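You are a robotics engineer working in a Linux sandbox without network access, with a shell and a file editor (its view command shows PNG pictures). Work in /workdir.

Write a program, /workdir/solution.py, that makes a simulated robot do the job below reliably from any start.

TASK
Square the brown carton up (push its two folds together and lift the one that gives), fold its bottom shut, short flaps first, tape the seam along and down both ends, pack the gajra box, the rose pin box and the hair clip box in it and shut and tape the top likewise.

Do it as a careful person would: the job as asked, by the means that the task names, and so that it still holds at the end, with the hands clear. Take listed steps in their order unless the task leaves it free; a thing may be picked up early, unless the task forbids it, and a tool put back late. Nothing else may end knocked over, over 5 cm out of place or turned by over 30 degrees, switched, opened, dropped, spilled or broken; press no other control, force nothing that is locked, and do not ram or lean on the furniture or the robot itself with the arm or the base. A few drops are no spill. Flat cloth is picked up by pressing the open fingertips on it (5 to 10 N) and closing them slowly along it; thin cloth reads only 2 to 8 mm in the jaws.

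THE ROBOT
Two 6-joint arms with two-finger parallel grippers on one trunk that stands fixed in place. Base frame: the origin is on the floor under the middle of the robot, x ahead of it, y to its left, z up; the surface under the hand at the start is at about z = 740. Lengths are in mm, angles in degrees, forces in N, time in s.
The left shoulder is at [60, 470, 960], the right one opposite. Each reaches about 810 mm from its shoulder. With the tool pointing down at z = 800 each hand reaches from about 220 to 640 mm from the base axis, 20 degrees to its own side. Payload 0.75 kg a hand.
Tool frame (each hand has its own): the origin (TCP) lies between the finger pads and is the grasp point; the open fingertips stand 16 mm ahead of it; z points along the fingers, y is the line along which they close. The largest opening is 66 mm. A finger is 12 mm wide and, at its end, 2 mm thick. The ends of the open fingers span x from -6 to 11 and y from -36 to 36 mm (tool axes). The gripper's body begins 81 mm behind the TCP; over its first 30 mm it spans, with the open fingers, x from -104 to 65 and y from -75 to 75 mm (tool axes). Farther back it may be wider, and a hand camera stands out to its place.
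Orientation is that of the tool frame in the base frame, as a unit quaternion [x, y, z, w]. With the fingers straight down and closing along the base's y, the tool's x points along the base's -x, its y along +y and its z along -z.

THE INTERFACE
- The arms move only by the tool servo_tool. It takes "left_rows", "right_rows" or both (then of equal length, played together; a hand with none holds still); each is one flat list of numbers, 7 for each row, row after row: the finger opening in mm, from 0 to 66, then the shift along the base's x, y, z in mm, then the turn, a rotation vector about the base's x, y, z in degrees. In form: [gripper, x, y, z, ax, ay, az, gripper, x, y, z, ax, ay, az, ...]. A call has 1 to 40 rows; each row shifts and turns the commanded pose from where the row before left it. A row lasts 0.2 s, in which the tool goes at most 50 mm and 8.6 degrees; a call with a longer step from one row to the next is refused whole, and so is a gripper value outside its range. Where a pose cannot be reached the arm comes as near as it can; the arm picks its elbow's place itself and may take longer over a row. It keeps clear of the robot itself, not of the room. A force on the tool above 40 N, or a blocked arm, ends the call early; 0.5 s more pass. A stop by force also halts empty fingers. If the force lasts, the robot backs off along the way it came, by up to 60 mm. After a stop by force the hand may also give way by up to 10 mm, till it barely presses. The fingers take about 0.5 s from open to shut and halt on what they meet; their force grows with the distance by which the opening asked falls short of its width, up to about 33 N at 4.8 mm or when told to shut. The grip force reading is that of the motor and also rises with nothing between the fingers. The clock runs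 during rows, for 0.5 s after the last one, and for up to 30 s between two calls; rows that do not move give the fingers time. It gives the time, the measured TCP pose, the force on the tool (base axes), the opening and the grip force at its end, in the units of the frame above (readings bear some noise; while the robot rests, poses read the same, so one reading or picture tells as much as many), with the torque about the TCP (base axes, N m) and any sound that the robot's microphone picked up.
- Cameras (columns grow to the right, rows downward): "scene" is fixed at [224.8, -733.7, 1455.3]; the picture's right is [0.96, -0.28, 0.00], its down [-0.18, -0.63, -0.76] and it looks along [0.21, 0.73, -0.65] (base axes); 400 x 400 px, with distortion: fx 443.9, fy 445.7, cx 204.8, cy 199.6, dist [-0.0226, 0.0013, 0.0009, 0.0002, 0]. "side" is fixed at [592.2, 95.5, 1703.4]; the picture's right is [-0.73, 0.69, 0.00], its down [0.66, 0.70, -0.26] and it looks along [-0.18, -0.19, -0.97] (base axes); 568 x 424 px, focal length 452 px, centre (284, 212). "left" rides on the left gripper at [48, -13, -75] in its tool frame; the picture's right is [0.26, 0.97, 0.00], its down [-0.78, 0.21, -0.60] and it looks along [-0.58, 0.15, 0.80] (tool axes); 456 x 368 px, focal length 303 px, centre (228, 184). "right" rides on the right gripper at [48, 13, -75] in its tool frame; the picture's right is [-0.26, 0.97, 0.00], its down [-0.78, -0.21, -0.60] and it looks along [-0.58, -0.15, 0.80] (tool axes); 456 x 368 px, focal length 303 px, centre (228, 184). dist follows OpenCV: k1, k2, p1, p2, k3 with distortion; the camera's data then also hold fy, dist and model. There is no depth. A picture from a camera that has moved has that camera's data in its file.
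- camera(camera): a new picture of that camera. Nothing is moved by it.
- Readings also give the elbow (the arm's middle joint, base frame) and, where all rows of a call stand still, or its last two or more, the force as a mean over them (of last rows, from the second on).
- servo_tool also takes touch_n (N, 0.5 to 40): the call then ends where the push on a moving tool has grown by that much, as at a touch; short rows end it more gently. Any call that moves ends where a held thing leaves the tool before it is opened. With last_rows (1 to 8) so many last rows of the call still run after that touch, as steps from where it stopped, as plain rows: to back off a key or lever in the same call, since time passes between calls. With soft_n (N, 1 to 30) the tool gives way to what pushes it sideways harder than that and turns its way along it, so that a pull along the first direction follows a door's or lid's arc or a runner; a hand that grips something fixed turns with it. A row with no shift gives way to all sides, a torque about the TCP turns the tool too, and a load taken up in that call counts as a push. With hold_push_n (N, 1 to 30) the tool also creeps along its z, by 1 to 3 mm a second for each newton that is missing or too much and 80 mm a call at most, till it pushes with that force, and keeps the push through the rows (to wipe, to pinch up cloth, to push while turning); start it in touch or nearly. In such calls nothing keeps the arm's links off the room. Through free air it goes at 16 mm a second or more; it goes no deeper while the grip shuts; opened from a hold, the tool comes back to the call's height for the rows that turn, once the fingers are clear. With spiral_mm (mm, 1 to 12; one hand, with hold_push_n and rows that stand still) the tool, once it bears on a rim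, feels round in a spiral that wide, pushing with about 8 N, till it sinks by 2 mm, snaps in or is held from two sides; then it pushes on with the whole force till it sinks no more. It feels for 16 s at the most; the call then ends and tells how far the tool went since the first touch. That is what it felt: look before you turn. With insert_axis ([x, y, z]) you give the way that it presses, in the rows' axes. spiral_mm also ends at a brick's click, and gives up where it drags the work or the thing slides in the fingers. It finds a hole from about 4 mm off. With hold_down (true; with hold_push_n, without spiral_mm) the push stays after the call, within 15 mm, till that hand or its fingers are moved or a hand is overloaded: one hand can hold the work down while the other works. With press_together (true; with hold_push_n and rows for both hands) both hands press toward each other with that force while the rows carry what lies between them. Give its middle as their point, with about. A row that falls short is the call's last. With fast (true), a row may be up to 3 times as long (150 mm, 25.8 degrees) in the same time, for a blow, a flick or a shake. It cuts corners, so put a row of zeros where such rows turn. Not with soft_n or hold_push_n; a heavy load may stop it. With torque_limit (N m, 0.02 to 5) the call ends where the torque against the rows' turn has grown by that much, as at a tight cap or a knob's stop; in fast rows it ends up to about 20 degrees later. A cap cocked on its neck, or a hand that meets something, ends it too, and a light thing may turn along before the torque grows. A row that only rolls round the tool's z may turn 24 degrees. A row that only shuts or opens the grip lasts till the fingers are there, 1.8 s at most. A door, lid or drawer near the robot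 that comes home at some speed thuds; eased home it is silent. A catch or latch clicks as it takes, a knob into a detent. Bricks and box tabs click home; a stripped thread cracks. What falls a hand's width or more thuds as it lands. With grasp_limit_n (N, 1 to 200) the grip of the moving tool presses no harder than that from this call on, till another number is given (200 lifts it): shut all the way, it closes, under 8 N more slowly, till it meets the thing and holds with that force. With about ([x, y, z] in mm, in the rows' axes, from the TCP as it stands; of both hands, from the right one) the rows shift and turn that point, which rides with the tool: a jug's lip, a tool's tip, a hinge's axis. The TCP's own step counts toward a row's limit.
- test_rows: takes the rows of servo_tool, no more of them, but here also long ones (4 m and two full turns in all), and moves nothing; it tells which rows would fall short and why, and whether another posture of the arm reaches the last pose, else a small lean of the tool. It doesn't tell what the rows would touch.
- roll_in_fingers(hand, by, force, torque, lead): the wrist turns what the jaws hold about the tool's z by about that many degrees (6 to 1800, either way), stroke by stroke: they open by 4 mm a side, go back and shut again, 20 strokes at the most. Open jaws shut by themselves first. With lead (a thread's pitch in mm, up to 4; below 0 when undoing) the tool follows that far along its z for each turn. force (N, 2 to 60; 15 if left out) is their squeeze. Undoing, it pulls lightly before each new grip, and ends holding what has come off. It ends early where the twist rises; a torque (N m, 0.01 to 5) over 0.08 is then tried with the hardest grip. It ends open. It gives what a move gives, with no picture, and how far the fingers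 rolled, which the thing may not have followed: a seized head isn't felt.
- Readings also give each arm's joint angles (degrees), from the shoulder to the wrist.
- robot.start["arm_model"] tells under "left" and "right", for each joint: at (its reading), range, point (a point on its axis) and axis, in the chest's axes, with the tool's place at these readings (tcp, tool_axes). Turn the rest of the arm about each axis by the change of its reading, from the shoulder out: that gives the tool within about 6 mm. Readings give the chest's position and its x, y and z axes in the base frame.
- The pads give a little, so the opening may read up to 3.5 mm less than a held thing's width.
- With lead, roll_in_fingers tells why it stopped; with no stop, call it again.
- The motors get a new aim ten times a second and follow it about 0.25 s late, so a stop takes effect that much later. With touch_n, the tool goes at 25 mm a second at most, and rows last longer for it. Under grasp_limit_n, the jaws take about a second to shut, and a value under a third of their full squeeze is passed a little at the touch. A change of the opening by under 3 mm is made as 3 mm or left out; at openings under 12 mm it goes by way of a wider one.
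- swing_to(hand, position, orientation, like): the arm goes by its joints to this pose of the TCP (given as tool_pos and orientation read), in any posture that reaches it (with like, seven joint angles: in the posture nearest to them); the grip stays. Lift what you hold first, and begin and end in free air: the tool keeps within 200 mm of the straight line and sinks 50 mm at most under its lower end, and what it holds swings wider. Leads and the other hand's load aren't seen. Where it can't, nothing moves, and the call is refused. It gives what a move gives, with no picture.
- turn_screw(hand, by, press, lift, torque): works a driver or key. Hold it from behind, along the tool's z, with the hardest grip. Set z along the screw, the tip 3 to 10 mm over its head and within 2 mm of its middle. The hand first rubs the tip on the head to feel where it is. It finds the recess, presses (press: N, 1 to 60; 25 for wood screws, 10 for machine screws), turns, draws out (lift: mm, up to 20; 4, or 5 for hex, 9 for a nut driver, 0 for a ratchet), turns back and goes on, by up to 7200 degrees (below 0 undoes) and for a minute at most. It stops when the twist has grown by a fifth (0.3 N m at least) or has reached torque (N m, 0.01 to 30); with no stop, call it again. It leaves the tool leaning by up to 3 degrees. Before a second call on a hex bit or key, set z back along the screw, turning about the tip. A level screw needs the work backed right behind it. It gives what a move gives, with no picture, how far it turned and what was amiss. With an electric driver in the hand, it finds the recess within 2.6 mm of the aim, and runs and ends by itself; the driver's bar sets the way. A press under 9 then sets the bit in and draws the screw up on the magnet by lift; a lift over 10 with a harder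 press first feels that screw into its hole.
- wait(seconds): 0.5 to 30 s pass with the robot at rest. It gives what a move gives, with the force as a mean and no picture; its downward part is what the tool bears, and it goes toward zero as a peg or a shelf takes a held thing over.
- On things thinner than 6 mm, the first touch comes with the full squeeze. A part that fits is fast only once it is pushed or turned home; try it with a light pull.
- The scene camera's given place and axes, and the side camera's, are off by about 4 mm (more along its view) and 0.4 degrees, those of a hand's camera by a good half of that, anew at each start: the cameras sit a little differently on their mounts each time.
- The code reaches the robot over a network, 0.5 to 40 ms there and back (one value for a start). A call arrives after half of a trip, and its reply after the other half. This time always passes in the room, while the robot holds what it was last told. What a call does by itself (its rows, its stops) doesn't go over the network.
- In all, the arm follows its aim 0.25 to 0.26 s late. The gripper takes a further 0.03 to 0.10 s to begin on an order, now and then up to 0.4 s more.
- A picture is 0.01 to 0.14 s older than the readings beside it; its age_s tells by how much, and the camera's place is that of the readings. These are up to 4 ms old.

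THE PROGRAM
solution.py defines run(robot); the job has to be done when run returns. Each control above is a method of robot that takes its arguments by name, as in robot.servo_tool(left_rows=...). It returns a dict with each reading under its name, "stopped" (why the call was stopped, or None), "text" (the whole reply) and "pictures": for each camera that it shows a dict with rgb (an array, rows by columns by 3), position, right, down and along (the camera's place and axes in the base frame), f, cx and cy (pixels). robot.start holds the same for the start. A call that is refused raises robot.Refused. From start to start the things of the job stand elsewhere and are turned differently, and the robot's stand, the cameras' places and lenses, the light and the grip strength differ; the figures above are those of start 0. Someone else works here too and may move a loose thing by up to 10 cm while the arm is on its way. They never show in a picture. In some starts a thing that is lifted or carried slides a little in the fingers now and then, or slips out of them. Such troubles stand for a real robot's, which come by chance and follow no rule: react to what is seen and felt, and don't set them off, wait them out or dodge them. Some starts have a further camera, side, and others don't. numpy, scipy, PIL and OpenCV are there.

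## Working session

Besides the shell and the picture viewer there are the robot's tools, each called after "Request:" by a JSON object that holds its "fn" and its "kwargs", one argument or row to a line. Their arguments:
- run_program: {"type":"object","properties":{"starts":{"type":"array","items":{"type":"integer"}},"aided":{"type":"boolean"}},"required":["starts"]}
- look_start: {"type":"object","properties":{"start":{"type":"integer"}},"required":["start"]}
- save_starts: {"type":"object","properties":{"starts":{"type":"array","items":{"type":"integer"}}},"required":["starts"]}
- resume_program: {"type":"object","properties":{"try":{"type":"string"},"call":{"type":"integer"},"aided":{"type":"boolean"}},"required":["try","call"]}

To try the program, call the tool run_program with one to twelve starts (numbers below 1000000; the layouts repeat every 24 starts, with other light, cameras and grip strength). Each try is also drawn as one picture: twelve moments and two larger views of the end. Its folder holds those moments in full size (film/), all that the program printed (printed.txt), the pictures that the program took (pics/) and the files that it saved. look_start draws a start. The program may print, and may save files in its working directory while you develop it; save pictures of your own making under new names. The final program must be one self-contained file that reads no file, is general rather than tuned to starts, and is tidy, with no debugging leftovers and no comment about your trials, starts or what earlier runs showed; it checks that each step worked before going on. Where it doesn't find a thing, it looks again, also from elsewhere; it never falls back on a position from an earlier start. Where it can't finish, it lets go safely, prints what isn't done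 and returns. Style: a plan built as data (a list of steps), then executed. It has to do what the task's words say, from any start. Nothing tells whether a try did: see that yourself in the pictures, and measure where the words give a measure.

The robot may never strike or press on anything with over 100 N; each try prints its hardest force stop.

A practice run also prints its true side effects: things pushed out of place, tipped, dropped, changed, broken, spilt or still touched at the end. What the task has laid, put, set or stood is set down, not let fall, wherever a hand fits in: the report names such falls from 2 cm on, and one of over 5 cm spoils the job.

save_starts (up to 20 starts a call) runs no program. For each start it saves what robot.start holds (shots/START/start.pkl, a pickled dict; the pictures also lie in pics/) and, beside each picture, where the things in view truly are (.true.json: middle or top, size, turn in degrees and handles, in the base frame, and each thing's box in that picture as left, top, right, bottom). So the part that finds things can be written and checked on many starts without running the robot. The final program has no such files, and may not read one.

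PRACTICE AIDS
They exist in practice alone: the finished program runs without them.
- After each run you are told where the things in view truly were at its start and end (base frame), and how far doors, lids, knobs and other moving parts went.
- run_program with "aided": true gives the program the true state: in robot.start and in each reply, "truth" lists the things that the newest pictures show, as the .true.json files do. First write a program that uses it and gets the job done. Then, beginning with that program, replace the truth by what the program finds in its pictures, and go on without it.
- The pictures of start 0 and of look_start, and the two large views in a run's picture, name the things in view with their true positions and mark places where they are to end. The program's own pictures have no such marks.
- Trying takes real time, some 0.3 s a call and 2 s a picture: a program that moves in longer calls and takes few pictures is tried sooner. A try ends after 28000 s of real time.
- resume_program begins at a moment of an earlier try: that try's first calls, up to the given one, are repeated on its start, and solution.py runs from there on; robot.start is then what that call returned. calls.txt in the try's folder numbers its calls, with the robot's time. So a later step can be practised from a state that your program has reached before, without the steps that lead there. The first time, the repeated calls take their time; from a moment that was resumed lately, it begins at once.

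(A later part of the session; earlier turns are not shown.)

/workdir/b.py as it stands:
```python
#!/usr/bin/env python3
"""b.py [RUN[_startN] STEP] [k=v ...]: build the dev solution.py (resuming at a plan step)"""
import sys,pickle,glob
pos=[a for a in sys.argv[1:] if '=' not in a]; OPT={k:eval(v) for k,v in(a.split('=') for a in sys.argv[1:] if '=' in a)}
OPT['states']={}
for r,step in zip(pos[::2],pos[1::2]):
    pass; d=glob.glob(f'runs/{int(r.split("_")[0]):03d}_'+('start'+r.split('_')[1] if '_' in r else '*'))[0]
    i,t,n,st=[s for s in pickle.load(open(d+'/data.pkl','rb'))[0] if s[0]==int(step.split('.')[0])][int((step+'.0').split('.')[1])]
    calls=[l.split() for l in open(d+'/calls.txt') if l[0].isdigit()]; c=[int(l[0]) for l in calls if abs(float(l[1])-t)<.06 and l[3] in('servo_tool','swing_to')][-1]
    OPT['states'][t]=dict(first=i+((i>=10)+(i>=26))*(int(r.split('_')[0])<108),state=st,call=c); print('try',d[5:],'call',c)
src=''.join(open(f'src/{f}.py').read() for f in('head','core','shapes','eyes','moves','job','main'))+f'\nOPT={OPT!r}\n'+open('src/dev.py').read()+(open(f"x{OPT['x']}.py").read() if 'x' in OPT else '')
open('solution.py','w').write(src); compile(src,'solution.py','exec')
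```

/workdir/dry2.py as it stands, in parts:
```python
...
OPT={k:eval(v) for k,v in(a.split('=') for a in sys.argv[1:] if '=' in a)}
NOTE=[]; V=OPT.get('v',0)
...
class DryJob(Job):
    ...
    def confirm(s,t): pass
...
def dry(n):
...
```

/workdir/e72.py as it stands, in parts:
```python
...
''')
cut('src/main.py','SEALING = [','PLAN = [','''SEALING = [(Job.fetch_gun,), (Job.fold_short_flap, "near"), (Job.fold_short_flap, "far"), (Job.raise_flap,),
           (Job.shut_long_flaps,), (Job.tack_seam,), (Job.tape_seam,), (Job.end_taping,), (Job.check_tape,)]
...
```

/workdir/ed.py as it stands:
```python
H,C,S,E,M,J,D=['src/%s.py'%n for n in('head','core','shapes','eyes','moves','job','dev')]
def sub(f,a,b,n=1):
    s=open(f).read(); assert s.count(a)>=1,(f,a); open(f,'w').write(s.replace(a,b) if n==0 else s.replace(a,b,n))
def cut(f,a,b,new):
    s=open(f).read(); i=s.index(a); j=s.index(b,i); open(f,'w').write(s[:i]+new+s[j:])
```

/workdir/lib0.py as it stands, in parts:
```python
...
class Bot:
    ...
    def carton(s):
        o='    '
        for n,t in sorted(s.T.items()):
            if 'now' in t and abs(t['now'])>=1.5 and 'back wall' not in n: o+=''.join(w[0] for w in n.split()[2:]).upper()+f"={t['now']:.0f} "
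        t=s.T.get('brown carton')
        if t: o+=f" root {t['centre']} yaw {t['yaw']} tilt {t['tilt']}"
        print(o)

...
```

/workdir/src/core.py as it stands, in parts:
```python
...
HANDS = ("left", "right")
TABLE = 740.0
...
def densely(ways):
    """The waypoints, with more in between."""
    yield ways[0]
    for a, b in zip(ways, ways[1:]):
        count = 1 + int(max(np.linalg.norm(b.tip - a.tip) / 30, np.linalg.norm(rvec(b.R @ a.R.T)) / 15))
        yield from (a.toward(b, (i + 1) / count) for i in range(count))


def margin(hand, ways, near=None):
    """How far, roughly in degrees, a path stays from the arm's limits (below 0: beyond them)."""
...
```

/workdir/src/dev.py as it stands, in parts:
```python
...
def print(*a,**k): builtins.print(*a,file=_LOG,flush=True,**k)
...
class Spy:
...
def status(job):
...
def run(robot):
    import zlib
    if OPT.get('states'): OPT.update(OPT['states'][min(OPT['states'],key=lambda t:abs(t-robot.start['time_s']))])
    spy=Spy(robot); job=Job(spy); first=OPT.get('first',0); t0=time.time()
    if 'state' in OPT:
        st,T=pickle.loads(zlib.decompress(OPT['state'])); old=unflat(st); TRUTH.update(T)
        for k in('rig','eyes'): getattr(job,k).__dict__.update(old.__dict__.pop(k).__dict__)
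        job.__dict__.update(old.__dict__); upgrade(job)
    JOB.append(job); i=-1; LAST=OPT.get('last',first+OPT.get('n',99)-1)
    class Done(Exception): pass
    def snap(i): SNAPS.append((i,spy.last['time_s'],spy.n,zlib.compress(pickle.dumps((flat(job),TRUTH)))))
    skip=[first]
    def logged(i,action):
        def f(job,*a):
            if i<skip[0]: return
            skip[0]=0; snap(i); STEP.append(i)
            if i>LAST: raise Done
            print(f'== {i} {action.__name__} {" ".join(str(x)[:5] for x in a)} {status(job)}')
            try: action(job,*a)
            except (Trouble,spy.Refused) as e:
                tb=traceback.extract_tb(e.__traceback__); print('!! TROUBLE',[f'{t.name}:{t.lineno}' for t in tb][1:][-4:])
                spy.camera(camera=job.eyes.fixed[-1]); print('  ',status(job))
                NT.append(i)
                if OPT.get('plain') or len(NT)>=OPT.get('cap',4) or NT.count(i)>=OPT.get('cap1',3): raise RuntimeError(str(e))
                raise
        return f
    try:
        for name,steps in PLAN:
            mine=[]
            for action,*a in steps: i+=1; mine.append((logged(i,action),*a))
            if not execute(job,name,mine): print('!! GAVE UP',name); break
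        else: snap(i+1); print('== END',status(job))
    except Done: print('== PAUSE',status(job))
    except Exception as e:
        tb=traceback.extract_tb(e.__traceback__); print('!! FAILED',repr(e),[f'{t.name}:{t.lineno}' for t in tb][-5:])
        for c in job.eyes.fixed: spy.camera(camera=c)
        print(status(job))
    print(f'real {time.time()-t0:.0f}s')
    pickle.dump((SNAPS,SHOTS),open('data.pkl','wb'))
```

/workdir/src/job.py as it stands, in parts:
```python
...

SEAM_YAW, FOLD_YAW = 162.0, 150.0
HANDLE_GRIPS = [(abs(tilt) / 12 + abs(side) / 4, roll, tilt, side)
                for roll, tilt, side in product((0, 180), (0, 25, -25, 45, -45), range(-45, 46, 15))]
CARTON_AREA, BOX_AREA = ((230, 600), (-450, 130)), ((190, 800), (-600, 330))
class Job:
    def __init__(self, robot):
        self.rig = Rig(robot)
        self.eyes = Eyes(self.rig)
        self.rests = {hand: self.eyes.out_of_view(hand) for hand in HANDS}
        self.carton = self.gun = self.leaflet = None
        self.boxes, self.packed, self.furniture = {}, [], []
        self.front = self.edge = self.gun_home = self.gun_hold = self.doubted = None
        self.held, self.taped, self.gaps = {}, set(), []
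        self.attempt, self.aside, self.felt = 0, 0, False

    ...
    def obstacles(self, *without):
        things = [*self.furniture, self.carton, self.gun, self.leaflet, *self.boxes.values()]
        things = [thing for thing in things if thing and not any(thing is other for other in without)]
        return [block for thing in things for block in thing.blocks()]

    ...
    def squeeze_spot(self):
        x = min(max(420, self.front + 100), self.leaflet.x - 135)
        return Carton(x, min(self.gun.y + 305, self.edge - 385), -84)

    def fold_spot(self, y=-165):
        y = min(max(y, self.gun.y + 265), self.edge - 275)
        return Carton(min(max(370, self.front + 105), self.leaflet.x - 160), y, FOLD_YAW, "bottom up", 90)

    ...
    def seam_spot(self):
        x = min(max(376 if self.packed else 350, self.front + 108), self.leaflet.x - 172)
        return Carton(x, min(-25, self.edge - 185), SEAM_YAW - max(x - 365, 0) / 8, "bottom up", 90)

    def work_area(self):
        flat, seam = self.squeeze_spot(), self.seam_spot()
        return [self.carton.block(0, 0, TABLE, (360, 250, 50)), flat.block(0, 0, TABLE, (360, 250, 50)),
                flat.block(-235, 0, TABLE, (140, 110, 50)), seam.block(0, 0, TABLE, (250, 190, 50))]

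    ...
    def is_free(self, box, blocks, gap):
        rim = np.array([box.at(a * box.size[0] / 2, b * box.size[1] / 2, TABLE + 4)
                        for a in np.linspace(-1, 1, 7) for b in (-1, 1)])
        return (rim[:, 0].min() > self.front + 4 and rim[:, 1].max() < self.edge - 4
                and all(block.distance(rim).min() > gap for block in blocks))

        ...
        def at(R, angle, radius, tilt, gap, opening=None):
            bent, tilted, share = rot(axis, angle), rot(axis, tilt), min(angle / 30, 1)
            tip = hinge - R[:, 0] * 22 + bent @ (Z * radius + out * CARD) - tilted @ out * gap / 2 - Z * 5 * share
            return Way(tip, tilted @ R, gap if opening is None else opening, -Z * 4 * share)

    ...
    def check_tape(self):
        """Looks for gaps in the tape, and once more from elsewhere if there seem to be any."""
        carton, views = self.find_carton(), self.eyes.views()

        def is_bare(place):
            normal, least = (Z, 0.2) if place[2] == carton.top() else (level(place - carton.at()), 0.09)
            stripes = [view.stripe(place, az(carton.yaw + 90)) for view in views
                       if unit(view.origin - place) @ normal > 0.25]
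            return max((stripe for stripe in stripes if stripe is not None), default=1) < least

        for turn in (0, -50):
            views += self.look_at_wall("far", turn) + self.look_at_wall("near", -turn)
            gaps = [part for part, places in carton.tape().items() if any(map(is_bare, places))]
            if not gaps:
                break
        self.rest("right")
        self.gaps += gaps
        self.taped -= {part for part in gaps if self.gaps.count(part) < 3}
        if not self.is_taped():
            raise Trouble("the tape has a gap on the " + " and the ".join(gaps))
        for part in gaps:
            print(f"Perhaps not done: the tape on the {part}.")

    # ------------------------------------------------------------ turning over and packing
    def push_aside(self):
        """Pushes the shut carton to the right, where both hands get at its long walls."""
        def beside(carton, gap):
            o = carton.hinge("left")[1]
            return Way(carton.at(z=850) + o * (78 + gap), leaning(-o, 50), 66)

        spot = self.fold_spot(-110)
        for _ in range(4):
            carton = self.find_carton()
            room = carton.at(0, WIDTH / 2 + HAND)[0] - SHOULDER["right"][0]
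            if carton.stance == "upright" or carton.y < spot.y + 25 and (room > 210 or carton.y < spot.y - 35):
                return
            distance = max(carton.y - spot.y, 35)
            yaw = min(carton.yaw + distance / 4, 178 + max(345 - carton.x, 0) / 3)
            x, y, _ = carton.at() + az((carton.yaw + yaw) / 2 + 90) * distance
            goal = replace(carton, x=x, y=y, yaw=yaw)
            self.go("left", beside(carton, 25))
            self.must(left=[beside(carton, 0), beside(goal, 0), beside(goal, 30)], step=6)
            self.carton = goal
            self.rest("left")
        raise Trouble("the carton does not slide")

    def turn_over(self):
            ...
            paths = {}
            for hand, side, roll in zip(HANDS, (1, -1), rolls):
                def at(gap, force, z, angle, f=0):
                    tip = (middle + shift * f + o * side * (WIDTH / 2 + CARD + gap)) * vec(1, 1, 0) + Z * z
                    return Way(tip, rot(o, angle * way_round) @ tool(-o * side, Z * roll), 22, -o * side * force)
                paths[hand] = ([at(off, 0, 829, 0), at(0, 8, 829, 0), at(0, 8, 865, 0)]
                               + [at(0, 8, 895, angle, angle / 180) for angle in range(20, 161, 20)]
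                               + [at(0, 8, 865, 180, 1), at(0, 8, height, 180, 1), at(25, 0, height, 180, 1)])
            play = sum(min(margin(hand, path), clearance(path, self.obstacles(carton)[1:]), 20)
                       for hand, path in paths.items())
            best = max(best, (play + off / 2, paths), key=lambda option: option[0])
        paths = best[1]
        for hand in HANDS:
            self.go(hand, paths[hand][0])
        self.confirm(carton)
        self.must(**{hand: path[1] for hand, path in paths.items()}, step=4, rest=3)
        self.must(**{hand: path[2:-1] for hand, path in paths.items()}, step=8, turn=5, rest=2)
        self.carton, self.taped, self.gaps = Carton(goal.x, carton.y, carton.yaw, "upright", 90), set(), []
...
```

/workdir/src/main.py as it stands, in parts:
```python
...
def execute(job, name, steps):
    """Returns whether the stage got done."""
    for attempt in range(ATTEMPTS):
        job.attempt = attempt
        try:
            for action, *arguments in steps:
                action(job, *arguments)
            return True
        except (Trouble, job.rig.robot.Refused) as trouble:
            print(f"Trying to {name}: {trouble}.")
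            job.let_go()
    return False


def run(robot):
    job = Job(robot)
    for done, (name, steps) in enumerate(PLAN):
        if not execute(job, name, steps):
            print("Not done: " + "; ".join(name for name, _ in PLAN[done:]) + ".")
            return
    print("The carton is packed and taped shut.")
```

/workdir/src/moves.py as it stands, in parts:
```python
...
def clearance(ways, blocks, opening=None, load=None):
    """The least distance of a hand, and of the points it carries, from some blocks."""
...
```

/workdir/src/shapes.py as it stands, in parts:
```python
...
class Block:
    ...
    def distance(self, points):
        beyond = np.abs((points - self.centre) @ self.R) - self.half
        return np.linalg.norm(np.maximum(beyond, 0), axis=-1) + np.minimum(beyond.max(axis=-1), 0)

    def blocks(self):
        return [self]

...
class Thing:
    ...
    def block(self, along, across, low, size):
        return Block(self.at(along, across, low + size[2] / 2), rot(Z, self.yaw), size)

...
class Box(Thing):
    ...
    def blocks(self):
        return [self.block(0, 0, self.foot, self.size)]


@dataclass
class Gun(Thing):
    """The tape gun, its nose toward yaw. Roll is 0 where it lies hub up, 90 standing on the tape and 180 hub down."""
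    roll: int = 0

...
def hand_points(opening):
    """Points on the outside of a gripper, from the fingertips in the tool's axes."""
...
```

View /workdir/m.png

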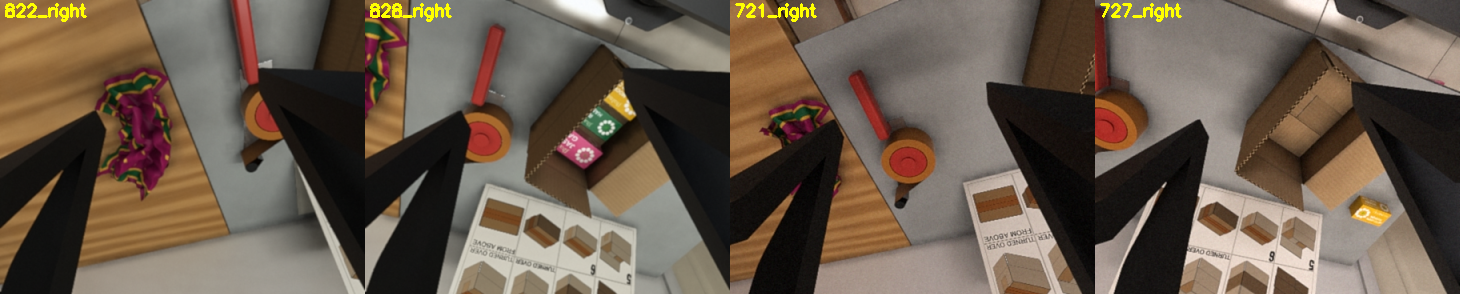

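```bash
cd /workdir && cat > e84.py <<'EOF'
from ed import *
sub(S,'''        return [self.block(0, 0, self.foot, self.size)]
''','''        return [self.block(0, 0, self.foot, self.size)]

    def rim(self):
        """Places along the foot of its long sides."""
        return np.array([self.at(a * self.size[0] / 2, b * self.size[1] / 2, TABLE + 4)
                         for a in np.linspace(-1, 1, 7) for b in (-1, 1)])
''')
cut(J,'''        rim = np.array([box.at(a * box.size[0] / 2''','''        return (rim[:, 0].min()''','''        rim = box.rim()
''')
sub(J,'''    def work_area(self):
        flat, seam = self.squeeze_spot(), self.seam_spot()
''','''    def turn_spot(self):
        """Far enough to the right for the left hand to get down between the carton and the boxes."""
        near = [y for box in self.boxes.values() for x, y, _ in box.rim() if x < self.fold_spot().x + 50]
        return self.fold_spot(min([-110] + [y - HAND_ROOM for y in near]))

    def work_area(self):
        flat, seam, turn = self.squeeze_spot(), self.seam_spot(), replace(self.fold_spot(-185), yaw=0)
''')
sub(J,'''seam.block(0, 0, TABLE, (250, 190, 50))]''','''seam.block(0, 0, TABLE, (250, 190, 50)),
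                turn.block(-15, 0, TABLE, (120, 2 * HAND_ROOM - 10, 50))]''')
sub(J,'''SEAM_YAW, FOLD_YAW = 162.0, 150.0
''','''SEAM_YAW, FOLD_YAW = 162.0, 150.0
HAND_ROOM = 242.0  # from the carton's middle, for a level hand at its long wall
''')
sub(J,'''        spot = self.fold_spot(-110)
''','''        spot = self.turn_spot()
''')
sub(J,'carton.y < spot.y + 25 and (room > 210','carton.y < spot.y + 20 and (room > 210')
sub(J,'distance = max(carton.y - spot.y, 35)','distance = max(carton.y - spot.y, 30)')
EOF
python3 e84.py; sed -n 12,200p dry2.py | cut -c1-240
```

```text
    held=3.5
    def pose(s,h): return (s.goal[h].tip,s.goal[h].R) if h in s.goal else Rig.pose(s,h)
    def angles(s,h): return s.q[h] if h in s.q else Rig.angles(s,h)
    def width(s,h): return max(s.goal[h].grip,s.held)
    def squeeze(s,h): return 22
    def force(s,h): return -s.goal[h].push
    def move(s,step=30,turn=6,rest=0,free=False,options=None,**paths):
        for h,ws in paths.items():
            ws=ws if isinstance(ws,list) else [ws]; m=margin(h,[s.goal[h]]+ws,s.q[h]); q0=s.q[h]
            for w in s.subdivide({h:ws},step,turn): s.command(h,w[h]); last=w[h]
            s.goal[h]=last
            if not free: s.lastmove=last.tip
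            fr=[f for f in traceback.extract_stack() if f.name not in('must','move','go','glide','rest','shift','grip','pinch','release','back_off','roll')][-1]
            if m<OPT.get('m',0): NOTE.append(f'{fr.name}:{h[0]}{"~" if free else ""}{m:.0f}'+(f' {q0}->{s.q[h]}' if V else ''))
            c=clearance(ws,JOB.obstacles(JOB.carton,*JOB.boxes.values(),JOB.gun)[1:],66)
            if c<0: NOTE.append(f'{fr.name}:{h[0]} hits {c:.0f}')
        return True
    def swing(s,h,q,push=0): s.q[h]=q; s.goal[h]=Way(*chain(h,q)[:2],s.goal[h].grip)
_route=route
def route(hand,first,last,blocks,opening,load=None):
    st=_route(hand,first,last,blocks,opening,load); c=clearance([Way(*chain(hand,q)[:2]) for q in joint_path(st)],blocks,opening,load)
    if c<0: NOTE.append(f'{[f for f in traceback.extract_stack() if f.name not in("route","go","rest")][-1].name}:{hand[0]} route {c:.0f} {[(b.centre.round() if hasattr(b,"centre") else i) for i,b in enumerate(blocks) if clearance([Way(*cha
    return st
class DryJob(Job):
    def find_box(s,n,*a): s.rig.held=BOXES[n][1]; return s.boxes[n]
    def find_gun(s,*a): s.rig.held=21; return s.gun
    def pinch(s,h,surely=1): s.rig.held=3.5; Job.pinch(s,h)
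    def confirm(s,t): pass
    def look_at_wall(s,side,turn):
        for t in (turn,-50 if side=='far' else 50):
            r=Job.look_at_wall(s,side,t)
            if not r or V: NOTE.append(f"{side} {s.rig.q['right'] if r else None} {(s.rig.goal['right'].R@SIGHT['right']*100)}")
        return []
    def find_flaps(s): return s.carton
    def take_box(s,h,n,c): s.rig.held=BOXES[n][1]; return Job.take_box(s,h,n,c)
    def find_carton(s,*k,**ch):
        if s.carton.stance=='lying' and s.carton.shear==55: s.carton.shear=OPT.get('sh',48)
        return s.carton
    def roll_top(s,*a): Job.roll_top(s,*a); return 19
    def roll_wall(s,*a,**k):
        s.rig.rips=lambda:1; Job.roll_wall(s,*a,**k); s.rig.rips=lambda:19
        if OPT.get('w') and not k: NOTE.append(str(s.lastpose))
        return 9
    def roll(s,*p,**k): Job.roll(s,*p,**k); s.lastpose=(p[-1][2],k.get("swing"))
    def calibrate(s):
        near = sorted(s.boxes.values(), key=lambda box: box.x)[:2]
        targets = {"left": (near[0].at() + near[1].at() + s.carton.at(-120)) / 3, "right": s.carton.at(-30)}
        for h in HANDS: s.look_round(h,targets[h])
    def pull_closer(s,b):
        Job.pull_closer(s,b); NOTE.append('pull'); b.x,b.y,_=s.rig.lastmove
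def dry(n):
    global JOB
    T=lay.layout(n); job=JOB=DryJob(Bot(n)); job.rig=job.eyes.rig=DryRig(job.rig.robot); job.rig.rips=lambda:19
    job.eyes.close_look=lambda h,t:t; job.eyes.views=lambda:[]; job.eyes.view=lambda c:None; job.eyes.sight_along=lambda c:(lambda n:replace(n,swing=OPT.get('sw',0)*(n.z>c.top()+40),aside=3.3*OPT.get('sw',0)*(n.z>c.top()+40)))
    job.front,job.edge,lx,ly=TAB[n]; job.leaflet=Leaflet(lx,ly,0)
    for b in BOXES: job.boxes[b]=Box(*T[b]['centre'][:2],T[b]['yaw'],b,BOXES[b])
    g=T.get('red tape gun'); job.gun=Gun(*g['centre'][:2],g['yaw']) if g else Gun(job.front+200,job.edge-690,2)
    t=T['brown carton left wall']; u=np.cross(Z,-vec(*t['axis'])); c=vec(*t['pivot'])-u*30; job.carton=Carton(c[0],c[1],wrap(azimuth(u)+90,180)-90)
    job.furniture=[Block((job.front+400,job.edge-600,TABLE-50),np.eye(3),(800,1200,100)),Block((20,0,780),np.eye(3),(320,1200,120))]
    job.rest()
    t0=time.time(); out=[]
    for i,(step,*args) in list(enumerate(s for _,st in PLAN for s in st))[1:OPT.get('last',99)+1]:
        NOTE.clear(); t1=time.time()
        try: getattr(job,step.__name__)(*args)
        except Exception as e:
            out.append(f'{i} FAIL {e!r}'); 
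            if not isinstance(e,Trouble): traceback.print_exc()
            break
        if time.time()-t1>8: NOTE.append(f'{time.time()-t1:.0f}s')
        if NOTE and i>=OPT.get('first',0): out.append(f'{i} '+', '.join(NOTE))
    print(f'L{n} ({time.time()-t0:.0f}s)',' | '.join(out),flush=True)
if __name__=='__main__':
    from multiprocessing import Pool
    Pool(2).map(dry,[int(a) for a in sys.argv[1:] if '=' not in a] or range(24),1)
```

```bash
cd /workdir && python3 - <<'EOF'
s=open('dry2.py').read()
s=s.replace("""            if c<0: NOTE.append(f'{fr.name}:{h[0]} hits {c:.0f}')
""","""            if c<OPT.get('c',0): NOTE.append(f'{fr.name}:{h[0]} hits {c:.0f}')
            if fr.name not in('take_box','put_box','pull_closer','pack'):
                c=clearance(densely([g0]+ws),[b.blocks()[0] for b in JOB.boxes.values()]+(JOB.gun.blocks() if 'gun' not in fr.name and 'right' not in JOB.held else []),g0.grip)
                if c<OPT.get('c',0): NOTE.append(f'{fr.name}:{h[0]} box {c:.0f}')
""").replace("q0=s.q[h]\n","q0=s.q[h]; g0=s.goal[h]\n")
s=s.replace("    def confirm(s,t): pass\n","""    def confirm(s,t): pass
    def turn_over(s): s.carton.y+=OPT.get('pe',0); NOTE.append(f'{s.carton.x:.0f},{s.carton.y:.0f}'); Job.turn_over(s)
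    def parking(s,b,g): r=Job.parking(s,b,g); NOTE.append('park' if r else 'NOPARK'); return r
""")
open('dry2.py','w').write(s)
EOF
time OMP_NUM_THREADS=1 ./dry2.py c=10 2>&1 | cut -c1-330
```

```text
L1 (11s) 3 park, park | 5 squeeze_open:r box -5, gives_way:r box -5, gives_way:r box 1, gives_way:r box 5, gives_way:r box 9 | 6 stand_up:r hits 5, stand_up:r hits 8, stand_up:r hits 6 | 18 341,-123 | 30 bend_both:l hits 2
L0 (12s) 3 park, park, pull | 5 squeeze_open:r box 3, gives_way:r box 3 | 6 stand_up:r hits 5, stand_up:r hits 8, stand_up:r hits 6 | 14 roll_wall:r hits 9 | 18 335,-109, turn_over:r box 2, turn_over:r box 2, turn_over:r box 5 | 30 bend_both:l hits 2
L2 (12s) 3 park, park | 6 stand_up:r hits 5, stand_up:r hits 8, stand_up:r hits 6 | 18 348,-109 | 30 bend_both:l hits 2
L3 (12s) 3 park, park | 5 squeeze:l box 4, squeeze_open:l box 4 | 6 stand_up:r hits 5, stand_up:r hits 8, stand_up:r hits 6 | 14 roll_wall:r hits 9 | 18 328,-152, turn_over:r box 6, turn_over:r box 6, turn_over:r box 7 | 30 bend_both:l hits 2
L4 (12s) 3 park, park | 6 stand_up:r hits 5, stand_up:r hits 8, stand_up:r hits 6 | 14 roll_wall:r hits 9 | 18 335,-109 | 30 bend_both:l hits 2
L5 (14s) 3 park, park, pull, pull, park | 6 stand_up:r hits 6, stand_up:r hits 8, stand_up:r hits 6 | 18 343,-180 | 30 bend_both:l hits 2
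L6 (10s) 3 park, park | 5 squeeze_open:r box 1, gives_way:r box 1, gives_way:r box 7 | 6 stand_up:r hits 5, stand_up:r hits 8, stand_up:r hits 6 | 14 roll_wall:r hits 9 | 18 345,-109, turn_over:r box 9, turn_over:r box 9, turn_over:r box 9 | 21 pack:r~-4 | 23 pack:r~-4 | 24 put_box:l hits 8, put_box:l hits 8 | 25 pack:r~-4 | 30 
L7 (11s) 3 park, park | 6 stand_up:r hits 5, stand_up:r hits 8, stand_up:r hits 6 | 14 roll_wall:r hits 9 | 18 348,-109 | 30 bend_both:l hits 2
L8 (11s) 3 park, park | 6 stand_up:r hits 5, stand_up:r hits 8, stand_up:r hits 6 | 14 roll_wall:r hits 9 | 18 335,-109, turn_over:r box 7, turn_over:r box 7 | 30 bend_both:l hits 2
L9 (10s) 3 park | 5 squeeze_open:l box 8, squeeze_open:r box 10, gives_way:l box 8, gives_way:r box 10, squeeze:l box 1, squeeze_open:l box 1 | 6 stand_up:r hits 5, stand_up:r hits 8, stand_up:r hits 6 | 14 roll_wall:r hits 9 | 18 343,-112 | 30 bend_both:l hits 2
L10 (11s) 3 park, park, pull | 6 stand_up:r hits 5, stand_up:r hits 8, stand_up:r hits 6 | 14 roll_wall:r hits 9 | 18 347,-109 | 30 bend_both:l hits 2
L11 (10s) 3 park | 6 stand_up:r hits 5, stand_up:r hits 8, stand_up:r hits 6 | 18 348,-109 | 30 bend_both:l hits 2
L13 (10s) 3 park | 5 squeeze_open:r box 7, gives_way:r box 7, squeeze:l box 6, squeeze_open:l box 6 | 6 stand_up:r hits 5, stand_up:r hits 8, stand_up:r hits 6 | 14 roll_wall:r hits 9 | 18 337,-145, turn_over:r box 10, turn_over:r box 10 | 30 bend_both:l hits 2
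L12 (11s) 3 park, park | 6 stand_up:r hits 5, stand_up:r hits 8, stand_up:r hits 6 | 14 roll_wall:r hits 9 | 18 348,-109 | 30 bend_both:l hits 2
L15 (11s) 3 park, park, pull, pull | 5 squeeze_open:r box 9, gives_way:r box 9 | 6 stand_up:r hits 5, stand_up:r hits 8, stand_up:r hits 6 | 14 roll_wall:r hits 9 | 18 347,-109, turn_over:r box 9, turn_over:r box 9 | 21 pack:r~-4 | 23 pack:r~-4 | 25 pack:r~-4 | 30 bend_both:l hits 2
L14 (12s) 3 park, park | 5 squeeze_open:r box 9, gives_way:r box 9 | 6 stand_up:r hits 2, stand_up:r hits 8, stand_up:r hits 6 | 14 roll_wall:r hits 9 | 18 335,-109, turn_over:r box 0, turn_over:r box 0 | 30 bend_both:l hits 2
L17 (9s) 3 park, pull | 6 stand_up:r hits 5, stand_up:r hits 8, stand_up:r hits 6 | 14 roll_wall:r hits 9 | 18 392,-108 | 21 pack:r~-4 | 23 pack:r~-4 | 25 pack:r~-4 | 30 bend_both:l hits 10 | 32 press:r hits 9, roll_wall:r hits 8
L16 (13s) 3 park, park, park | 5 squeeze_open:r box 3, gives_way:r box 3 | 6 stand_up:r hits 5, stand_up:r hits 8, stand_up:r hits 6 | 14 roll_wall:r hits 9 | 18 335,-109, turn_over:r box 9, turn_over:r box 9, turn_over:r box 3, turn_over:r box 1, turn_over:r box 1 | 30 bend_both:l hits 2
L18 (12s) 3 park, park | 6 stand_up:r hits 5, stand_up:r hits 8, stand_up:r hits 6 | 18 343,-109 | 30 bend_both:l hits 2
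L19 (12s) 3 park, park | 6 stand_up:r hits 5, stand_up:r hits 8, stand_up:r hits 6 | 14 roll_wall:r hits 9 | 18 346,-109, turn_over:r box 9, turn_over:r box 9 | 30 bend_both:l hits 2
L20 (10s) 3 park | 5 squeeze_open:r box 8, gives_way:r box 8 | 6 stand_up:r hits 5, stand_up:r hits 8, stand_up:r hits 6 | 18 348,-109, turn_over:r box 9, turn_over:r box 9 | 21 pack:r~-4 | 25 pack:r~-4 | 30 bend_both:l hits 2
L21 (12s) 3 park, park | 6 stand_up:r hits 5, stand_up:r hits 8, stand_up:r hits 6 | 14 roll_wall:r hits 9 | 18 343,-109, turn_over:r box 9, turn_over:r box 9 | 30 bend_both:l hits 2
L22 (13s) 3 park, park | 6 stand_up:r hits 5, stand_up:r hits 8, stand_up:r hits 6 | 14 roll_wall:r hits 9 | 18 335,-109 | 30 bend_both:l hits 2
L23 (11s) 3 park | 6 stand_up:r hits 5, stand_up:r hits 8, stand_up:r hits 6 | 14 roll_wall:r hits 9 | 18 348,-109 | 30 bend_both:l hits 2
real	2m19.361s
user	4m32.316s
sys	0m0.455s
```

```bash
cd /workdir && cat > e85.py <<'EOF'
from ed import *
MAIN='src/main.py'
sub(MAIN,'except (Trouble, job.rig.robot.Refused) as trouble:','except Exception as trouble:  # whatever went wrong, the hands have to let go')
sub(J,'''        for part in gaps:
            print(f"Perhaps not done: the tape on the {part}.")
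''','''        self.unsure += [f"the {'top' if self.packed else 'bottom'} tape on the {part}" for part in gaps]
''')
sub(J,'self.held, self.taped, self.gaps = {}, set(), []','self.held, self.taped, self.gaps, self.unsure = {}, set(), [], []')
sub(MAIN,'''    print("The carton is packed and taped shut.")
''','''    print("Perhaps not done: " + "; ".join(job.unsure) + "." if job.unsure else "The carton is packed and taped shut.")
''')
sub(D,'class Done(Exception): pass','class Done(BaseException): pass\n    class Cap(BaseException): pass')
sub(D,'raise RuntimeError(str(e))','raise Cap(str(e))')
sub(D,'except (Trouble,spy.Refused) as e:','except Exception as e:')
sub(D,"print('!! TROUBLE',[","print('!! TROUBLE' if isinstance(e,Trouble) else '!! FAILED BUG '+repr(e),[")
sub(D,'''    except Exception as e:
        tb=traceback.extract_tb(e.__traceback__); print('!! FAILED',repr''','''    except (Exception,Cap) as e:
        tb=traceback.extract_tb(e.__traceback__); print('!! FAILED',repr''')
sub(D,"else: snap(i+1); print('== END',status(job))","else: snap(i+1); print('== END',status(job),*job.unsure)")
sub(D,"    spy=Spy(robot); job","    if OPT.get('noside') and int(robot.start['left_tool_pos'][0]*10)%OPT['noside']==0: robot.start['pictures'].pop('side',0); print('Trying NOSIDE')\n    spy=Spy(robot); job")
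EOF
python3 e85.py; for pe in 18 -12; do OMP_NUM_THREADS=1 ./dry2.py 3 5 9 13 c=1 pe=$pe first=17 last=21 2>&1 | cut -c1-200; done; cat sm.sh; ./b.py cap=8 cap1=4
```

```text
L3 (8s) 18 328,-134
L5 (9s) 18 343,-162, turn_over:l box -3
L9 (6s) 18 343,-94
L13 (6s) 18 337,-127
L3 (8s) 18 328,-164
L5 (9s) 18 343,-192
L9 (6s) 18 343,-124
L13 (6s) 18 337,-157
#!/bin/bash
for d in $(ls -d runs/$1_* | sort -V); do echo "## ${d##*start} $(grep -E '== END|GAVE|FAILED' $d/log.txt | cut -c1-80)"; awk '/^== /{s=$2} /Trying|STOPPED|SHORT|thud|moved\?|nose None|rips (None|0 )|wall.* 3 rips [12] |did not get/{print s": "$0}' $d/log.txt | sed -E 's/; the commanded.*//; s/\(the readings.*//; s/  +/ /g' | cut -c1-130 | head -${2:-10}; done
```

```bash
cd /workdir && cat > e86.py <<'EOF'
from ed import *
sub(J,'''            play = sum(min(margin(hand, path), clearance(path, self.obstacles(carton)[1:]), 20)
''','''            play = sum(min(margin(hand, path), 20) + min(clearance(path, self.obstacles(carton)[1:]), 15)
''')
EOF
python3 e86.py; OMP_NUM_THREADS=1 ./dry2.py 0 1 3 5 13 14 16 17 c=3 m=3 pe=18 first=18 last=18 2>&1 | cut -c1-200; OMP_NUM_THREADS=1 ./dry2.py 0 1 3 5 13 14 16 17 c=3 m=3 pe=-5 first=18 last=18 2>&1 | cut -c1-200; ./b.py cap=8 cap1=4
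```

```text
L1 (6s) 18 341,-105, turn_over:l box 3
L0 (6s) 18 335,-91, turn_over:r box 2, turn_over:r box 2
L3 (6s) 18 328,-134
L5 (8s) 18 343,-162, turn_over:l box -3
L13 (5s) 18 337,-127
L14 (5s) 18 335,-91
L16 (7s) 18 335,-91, turn_over:r box 0, turn_over:r box 0
L17 (5s) 18 392,-90
L1 (5s) 18 341,-128
L0 (5s) 18 335,-114, turn_over:r box 0, turn_over:r box 0
L3 (6s) 18 328,-157
L5 (7s) 18 343,-185
L13 (4s) 18 337,-150
L14 (5s) 18 335,-114, turn_over:r box 2, turn_over:r box 2
L16 (6s) 18 335,-114, turn_over:r box 0, turn_over:r box -0, turn_over:r box 2
L17 (4s) 18 392,-113
```

```bash
cd /workdir && cat > t61.py <<'EOF'
import sys; sys.argv=['x','last=18','first=99']+sys.argv[1:]
exec(open('dry2.py').read().split("if __name__")[0])
_m=DryJob.must
def must(s,**k):
    if any(f.name=='turn_over' for f in traceback.extract_stack()) and 'left' in k and 'right' in k:
        for h in HANDS:
            ws=k[h] if isinstance(k[h],list) else [k[h]]; best=(99,)
            for w in [s.rig.goal[h]]+ws:
                P=hand_points(22)
                for n,b in [(b.name,b.blocks()[0]) for b in s.boxes.values()]+list(enumerate(s.gun.blocks())):
                    d=b.distance(w.tip+P@w.R.T)
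                    if d.min()<best[0]: best=(round(d.min()),n,P[d.argmin()],(w.tip+P@w.R.T)[d.argmin()],b.centre,w.tip)
            if best[0]<6: print(h,*best)
    _m(s,**k)
DryJob.must=must
for n,pe in((5,18),(0,0),(16,0),(14,0)): OPT['pe']=pe; dry(n)
EOF
python3 t61.py
```

```text
left 5 gajra box [  33.   75. -111.] [318.  55. 754.] [325.  86. 758.] [347. -57. 829.]
L5 (7s) 
right 2 1 [  28.   28. -216.] [ 388. -399.  798.] [ 449. -442.  769.] [ 367. -182.  826.]
right 2 1 [  28.   28. -216.] [ 388. -399.  798.] [ 449. -442.  769.] [ 367. -182.  826.]
L0 (5s) 
right 3 1 [  28.   28. -165.] [ 390. -348.  798.] [ 447. -391.  769.] [ 367. -182.  826.]
right 1 1 [  28.   28. -165.] [ 389. -373.  798.] [ 447. -391.  769.] [ 367. -207.  826.]
L16 (6s) 
right 0 1 [  28.   28. -216.] [ 387. -424.  798.] [ 448. -451.  769.] [ 367. -207.  826.]
L14 (5s) 
```

```bash
cd /workdir && for d in runs/129_* runs/130_*; do s=${d##*start}; echo -n "L$((s%24)):$(grep '== 18' $d/log.txt | head -1 | sed 's/.* T //; s/ sh.*//') "; done
```

```text
L14: L16:312,-101,175 L21:338,-104,176 L5:340,-148,176 L9:338,-102,177 L11:330,-103,177 L12:336,-99,177 L13:336,-103,176 L14: L15:340,-102,176 L16:327,-101,176 L17:381,-99,176 L14:326,-97,177 L16:320,-103,176 L21:349,-107,176 L14:322,-97,177 L18:350,-100,177 L19:337,-102,177 L20:342,-102,176 L21:328,-106,176 L22:324,-101,177 L23:332,-100,176 L0:313,-97,177 L1:339,-106,176 
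```

```bash
cd /workdir && sed -i 's/carton.y < spot.y + 20 and/carton.y < spot.y + 18 and/' src/job.py && ./b.py cap=8 cap1=4 && cp -r src bak/s132
```

```text
(no output)
```

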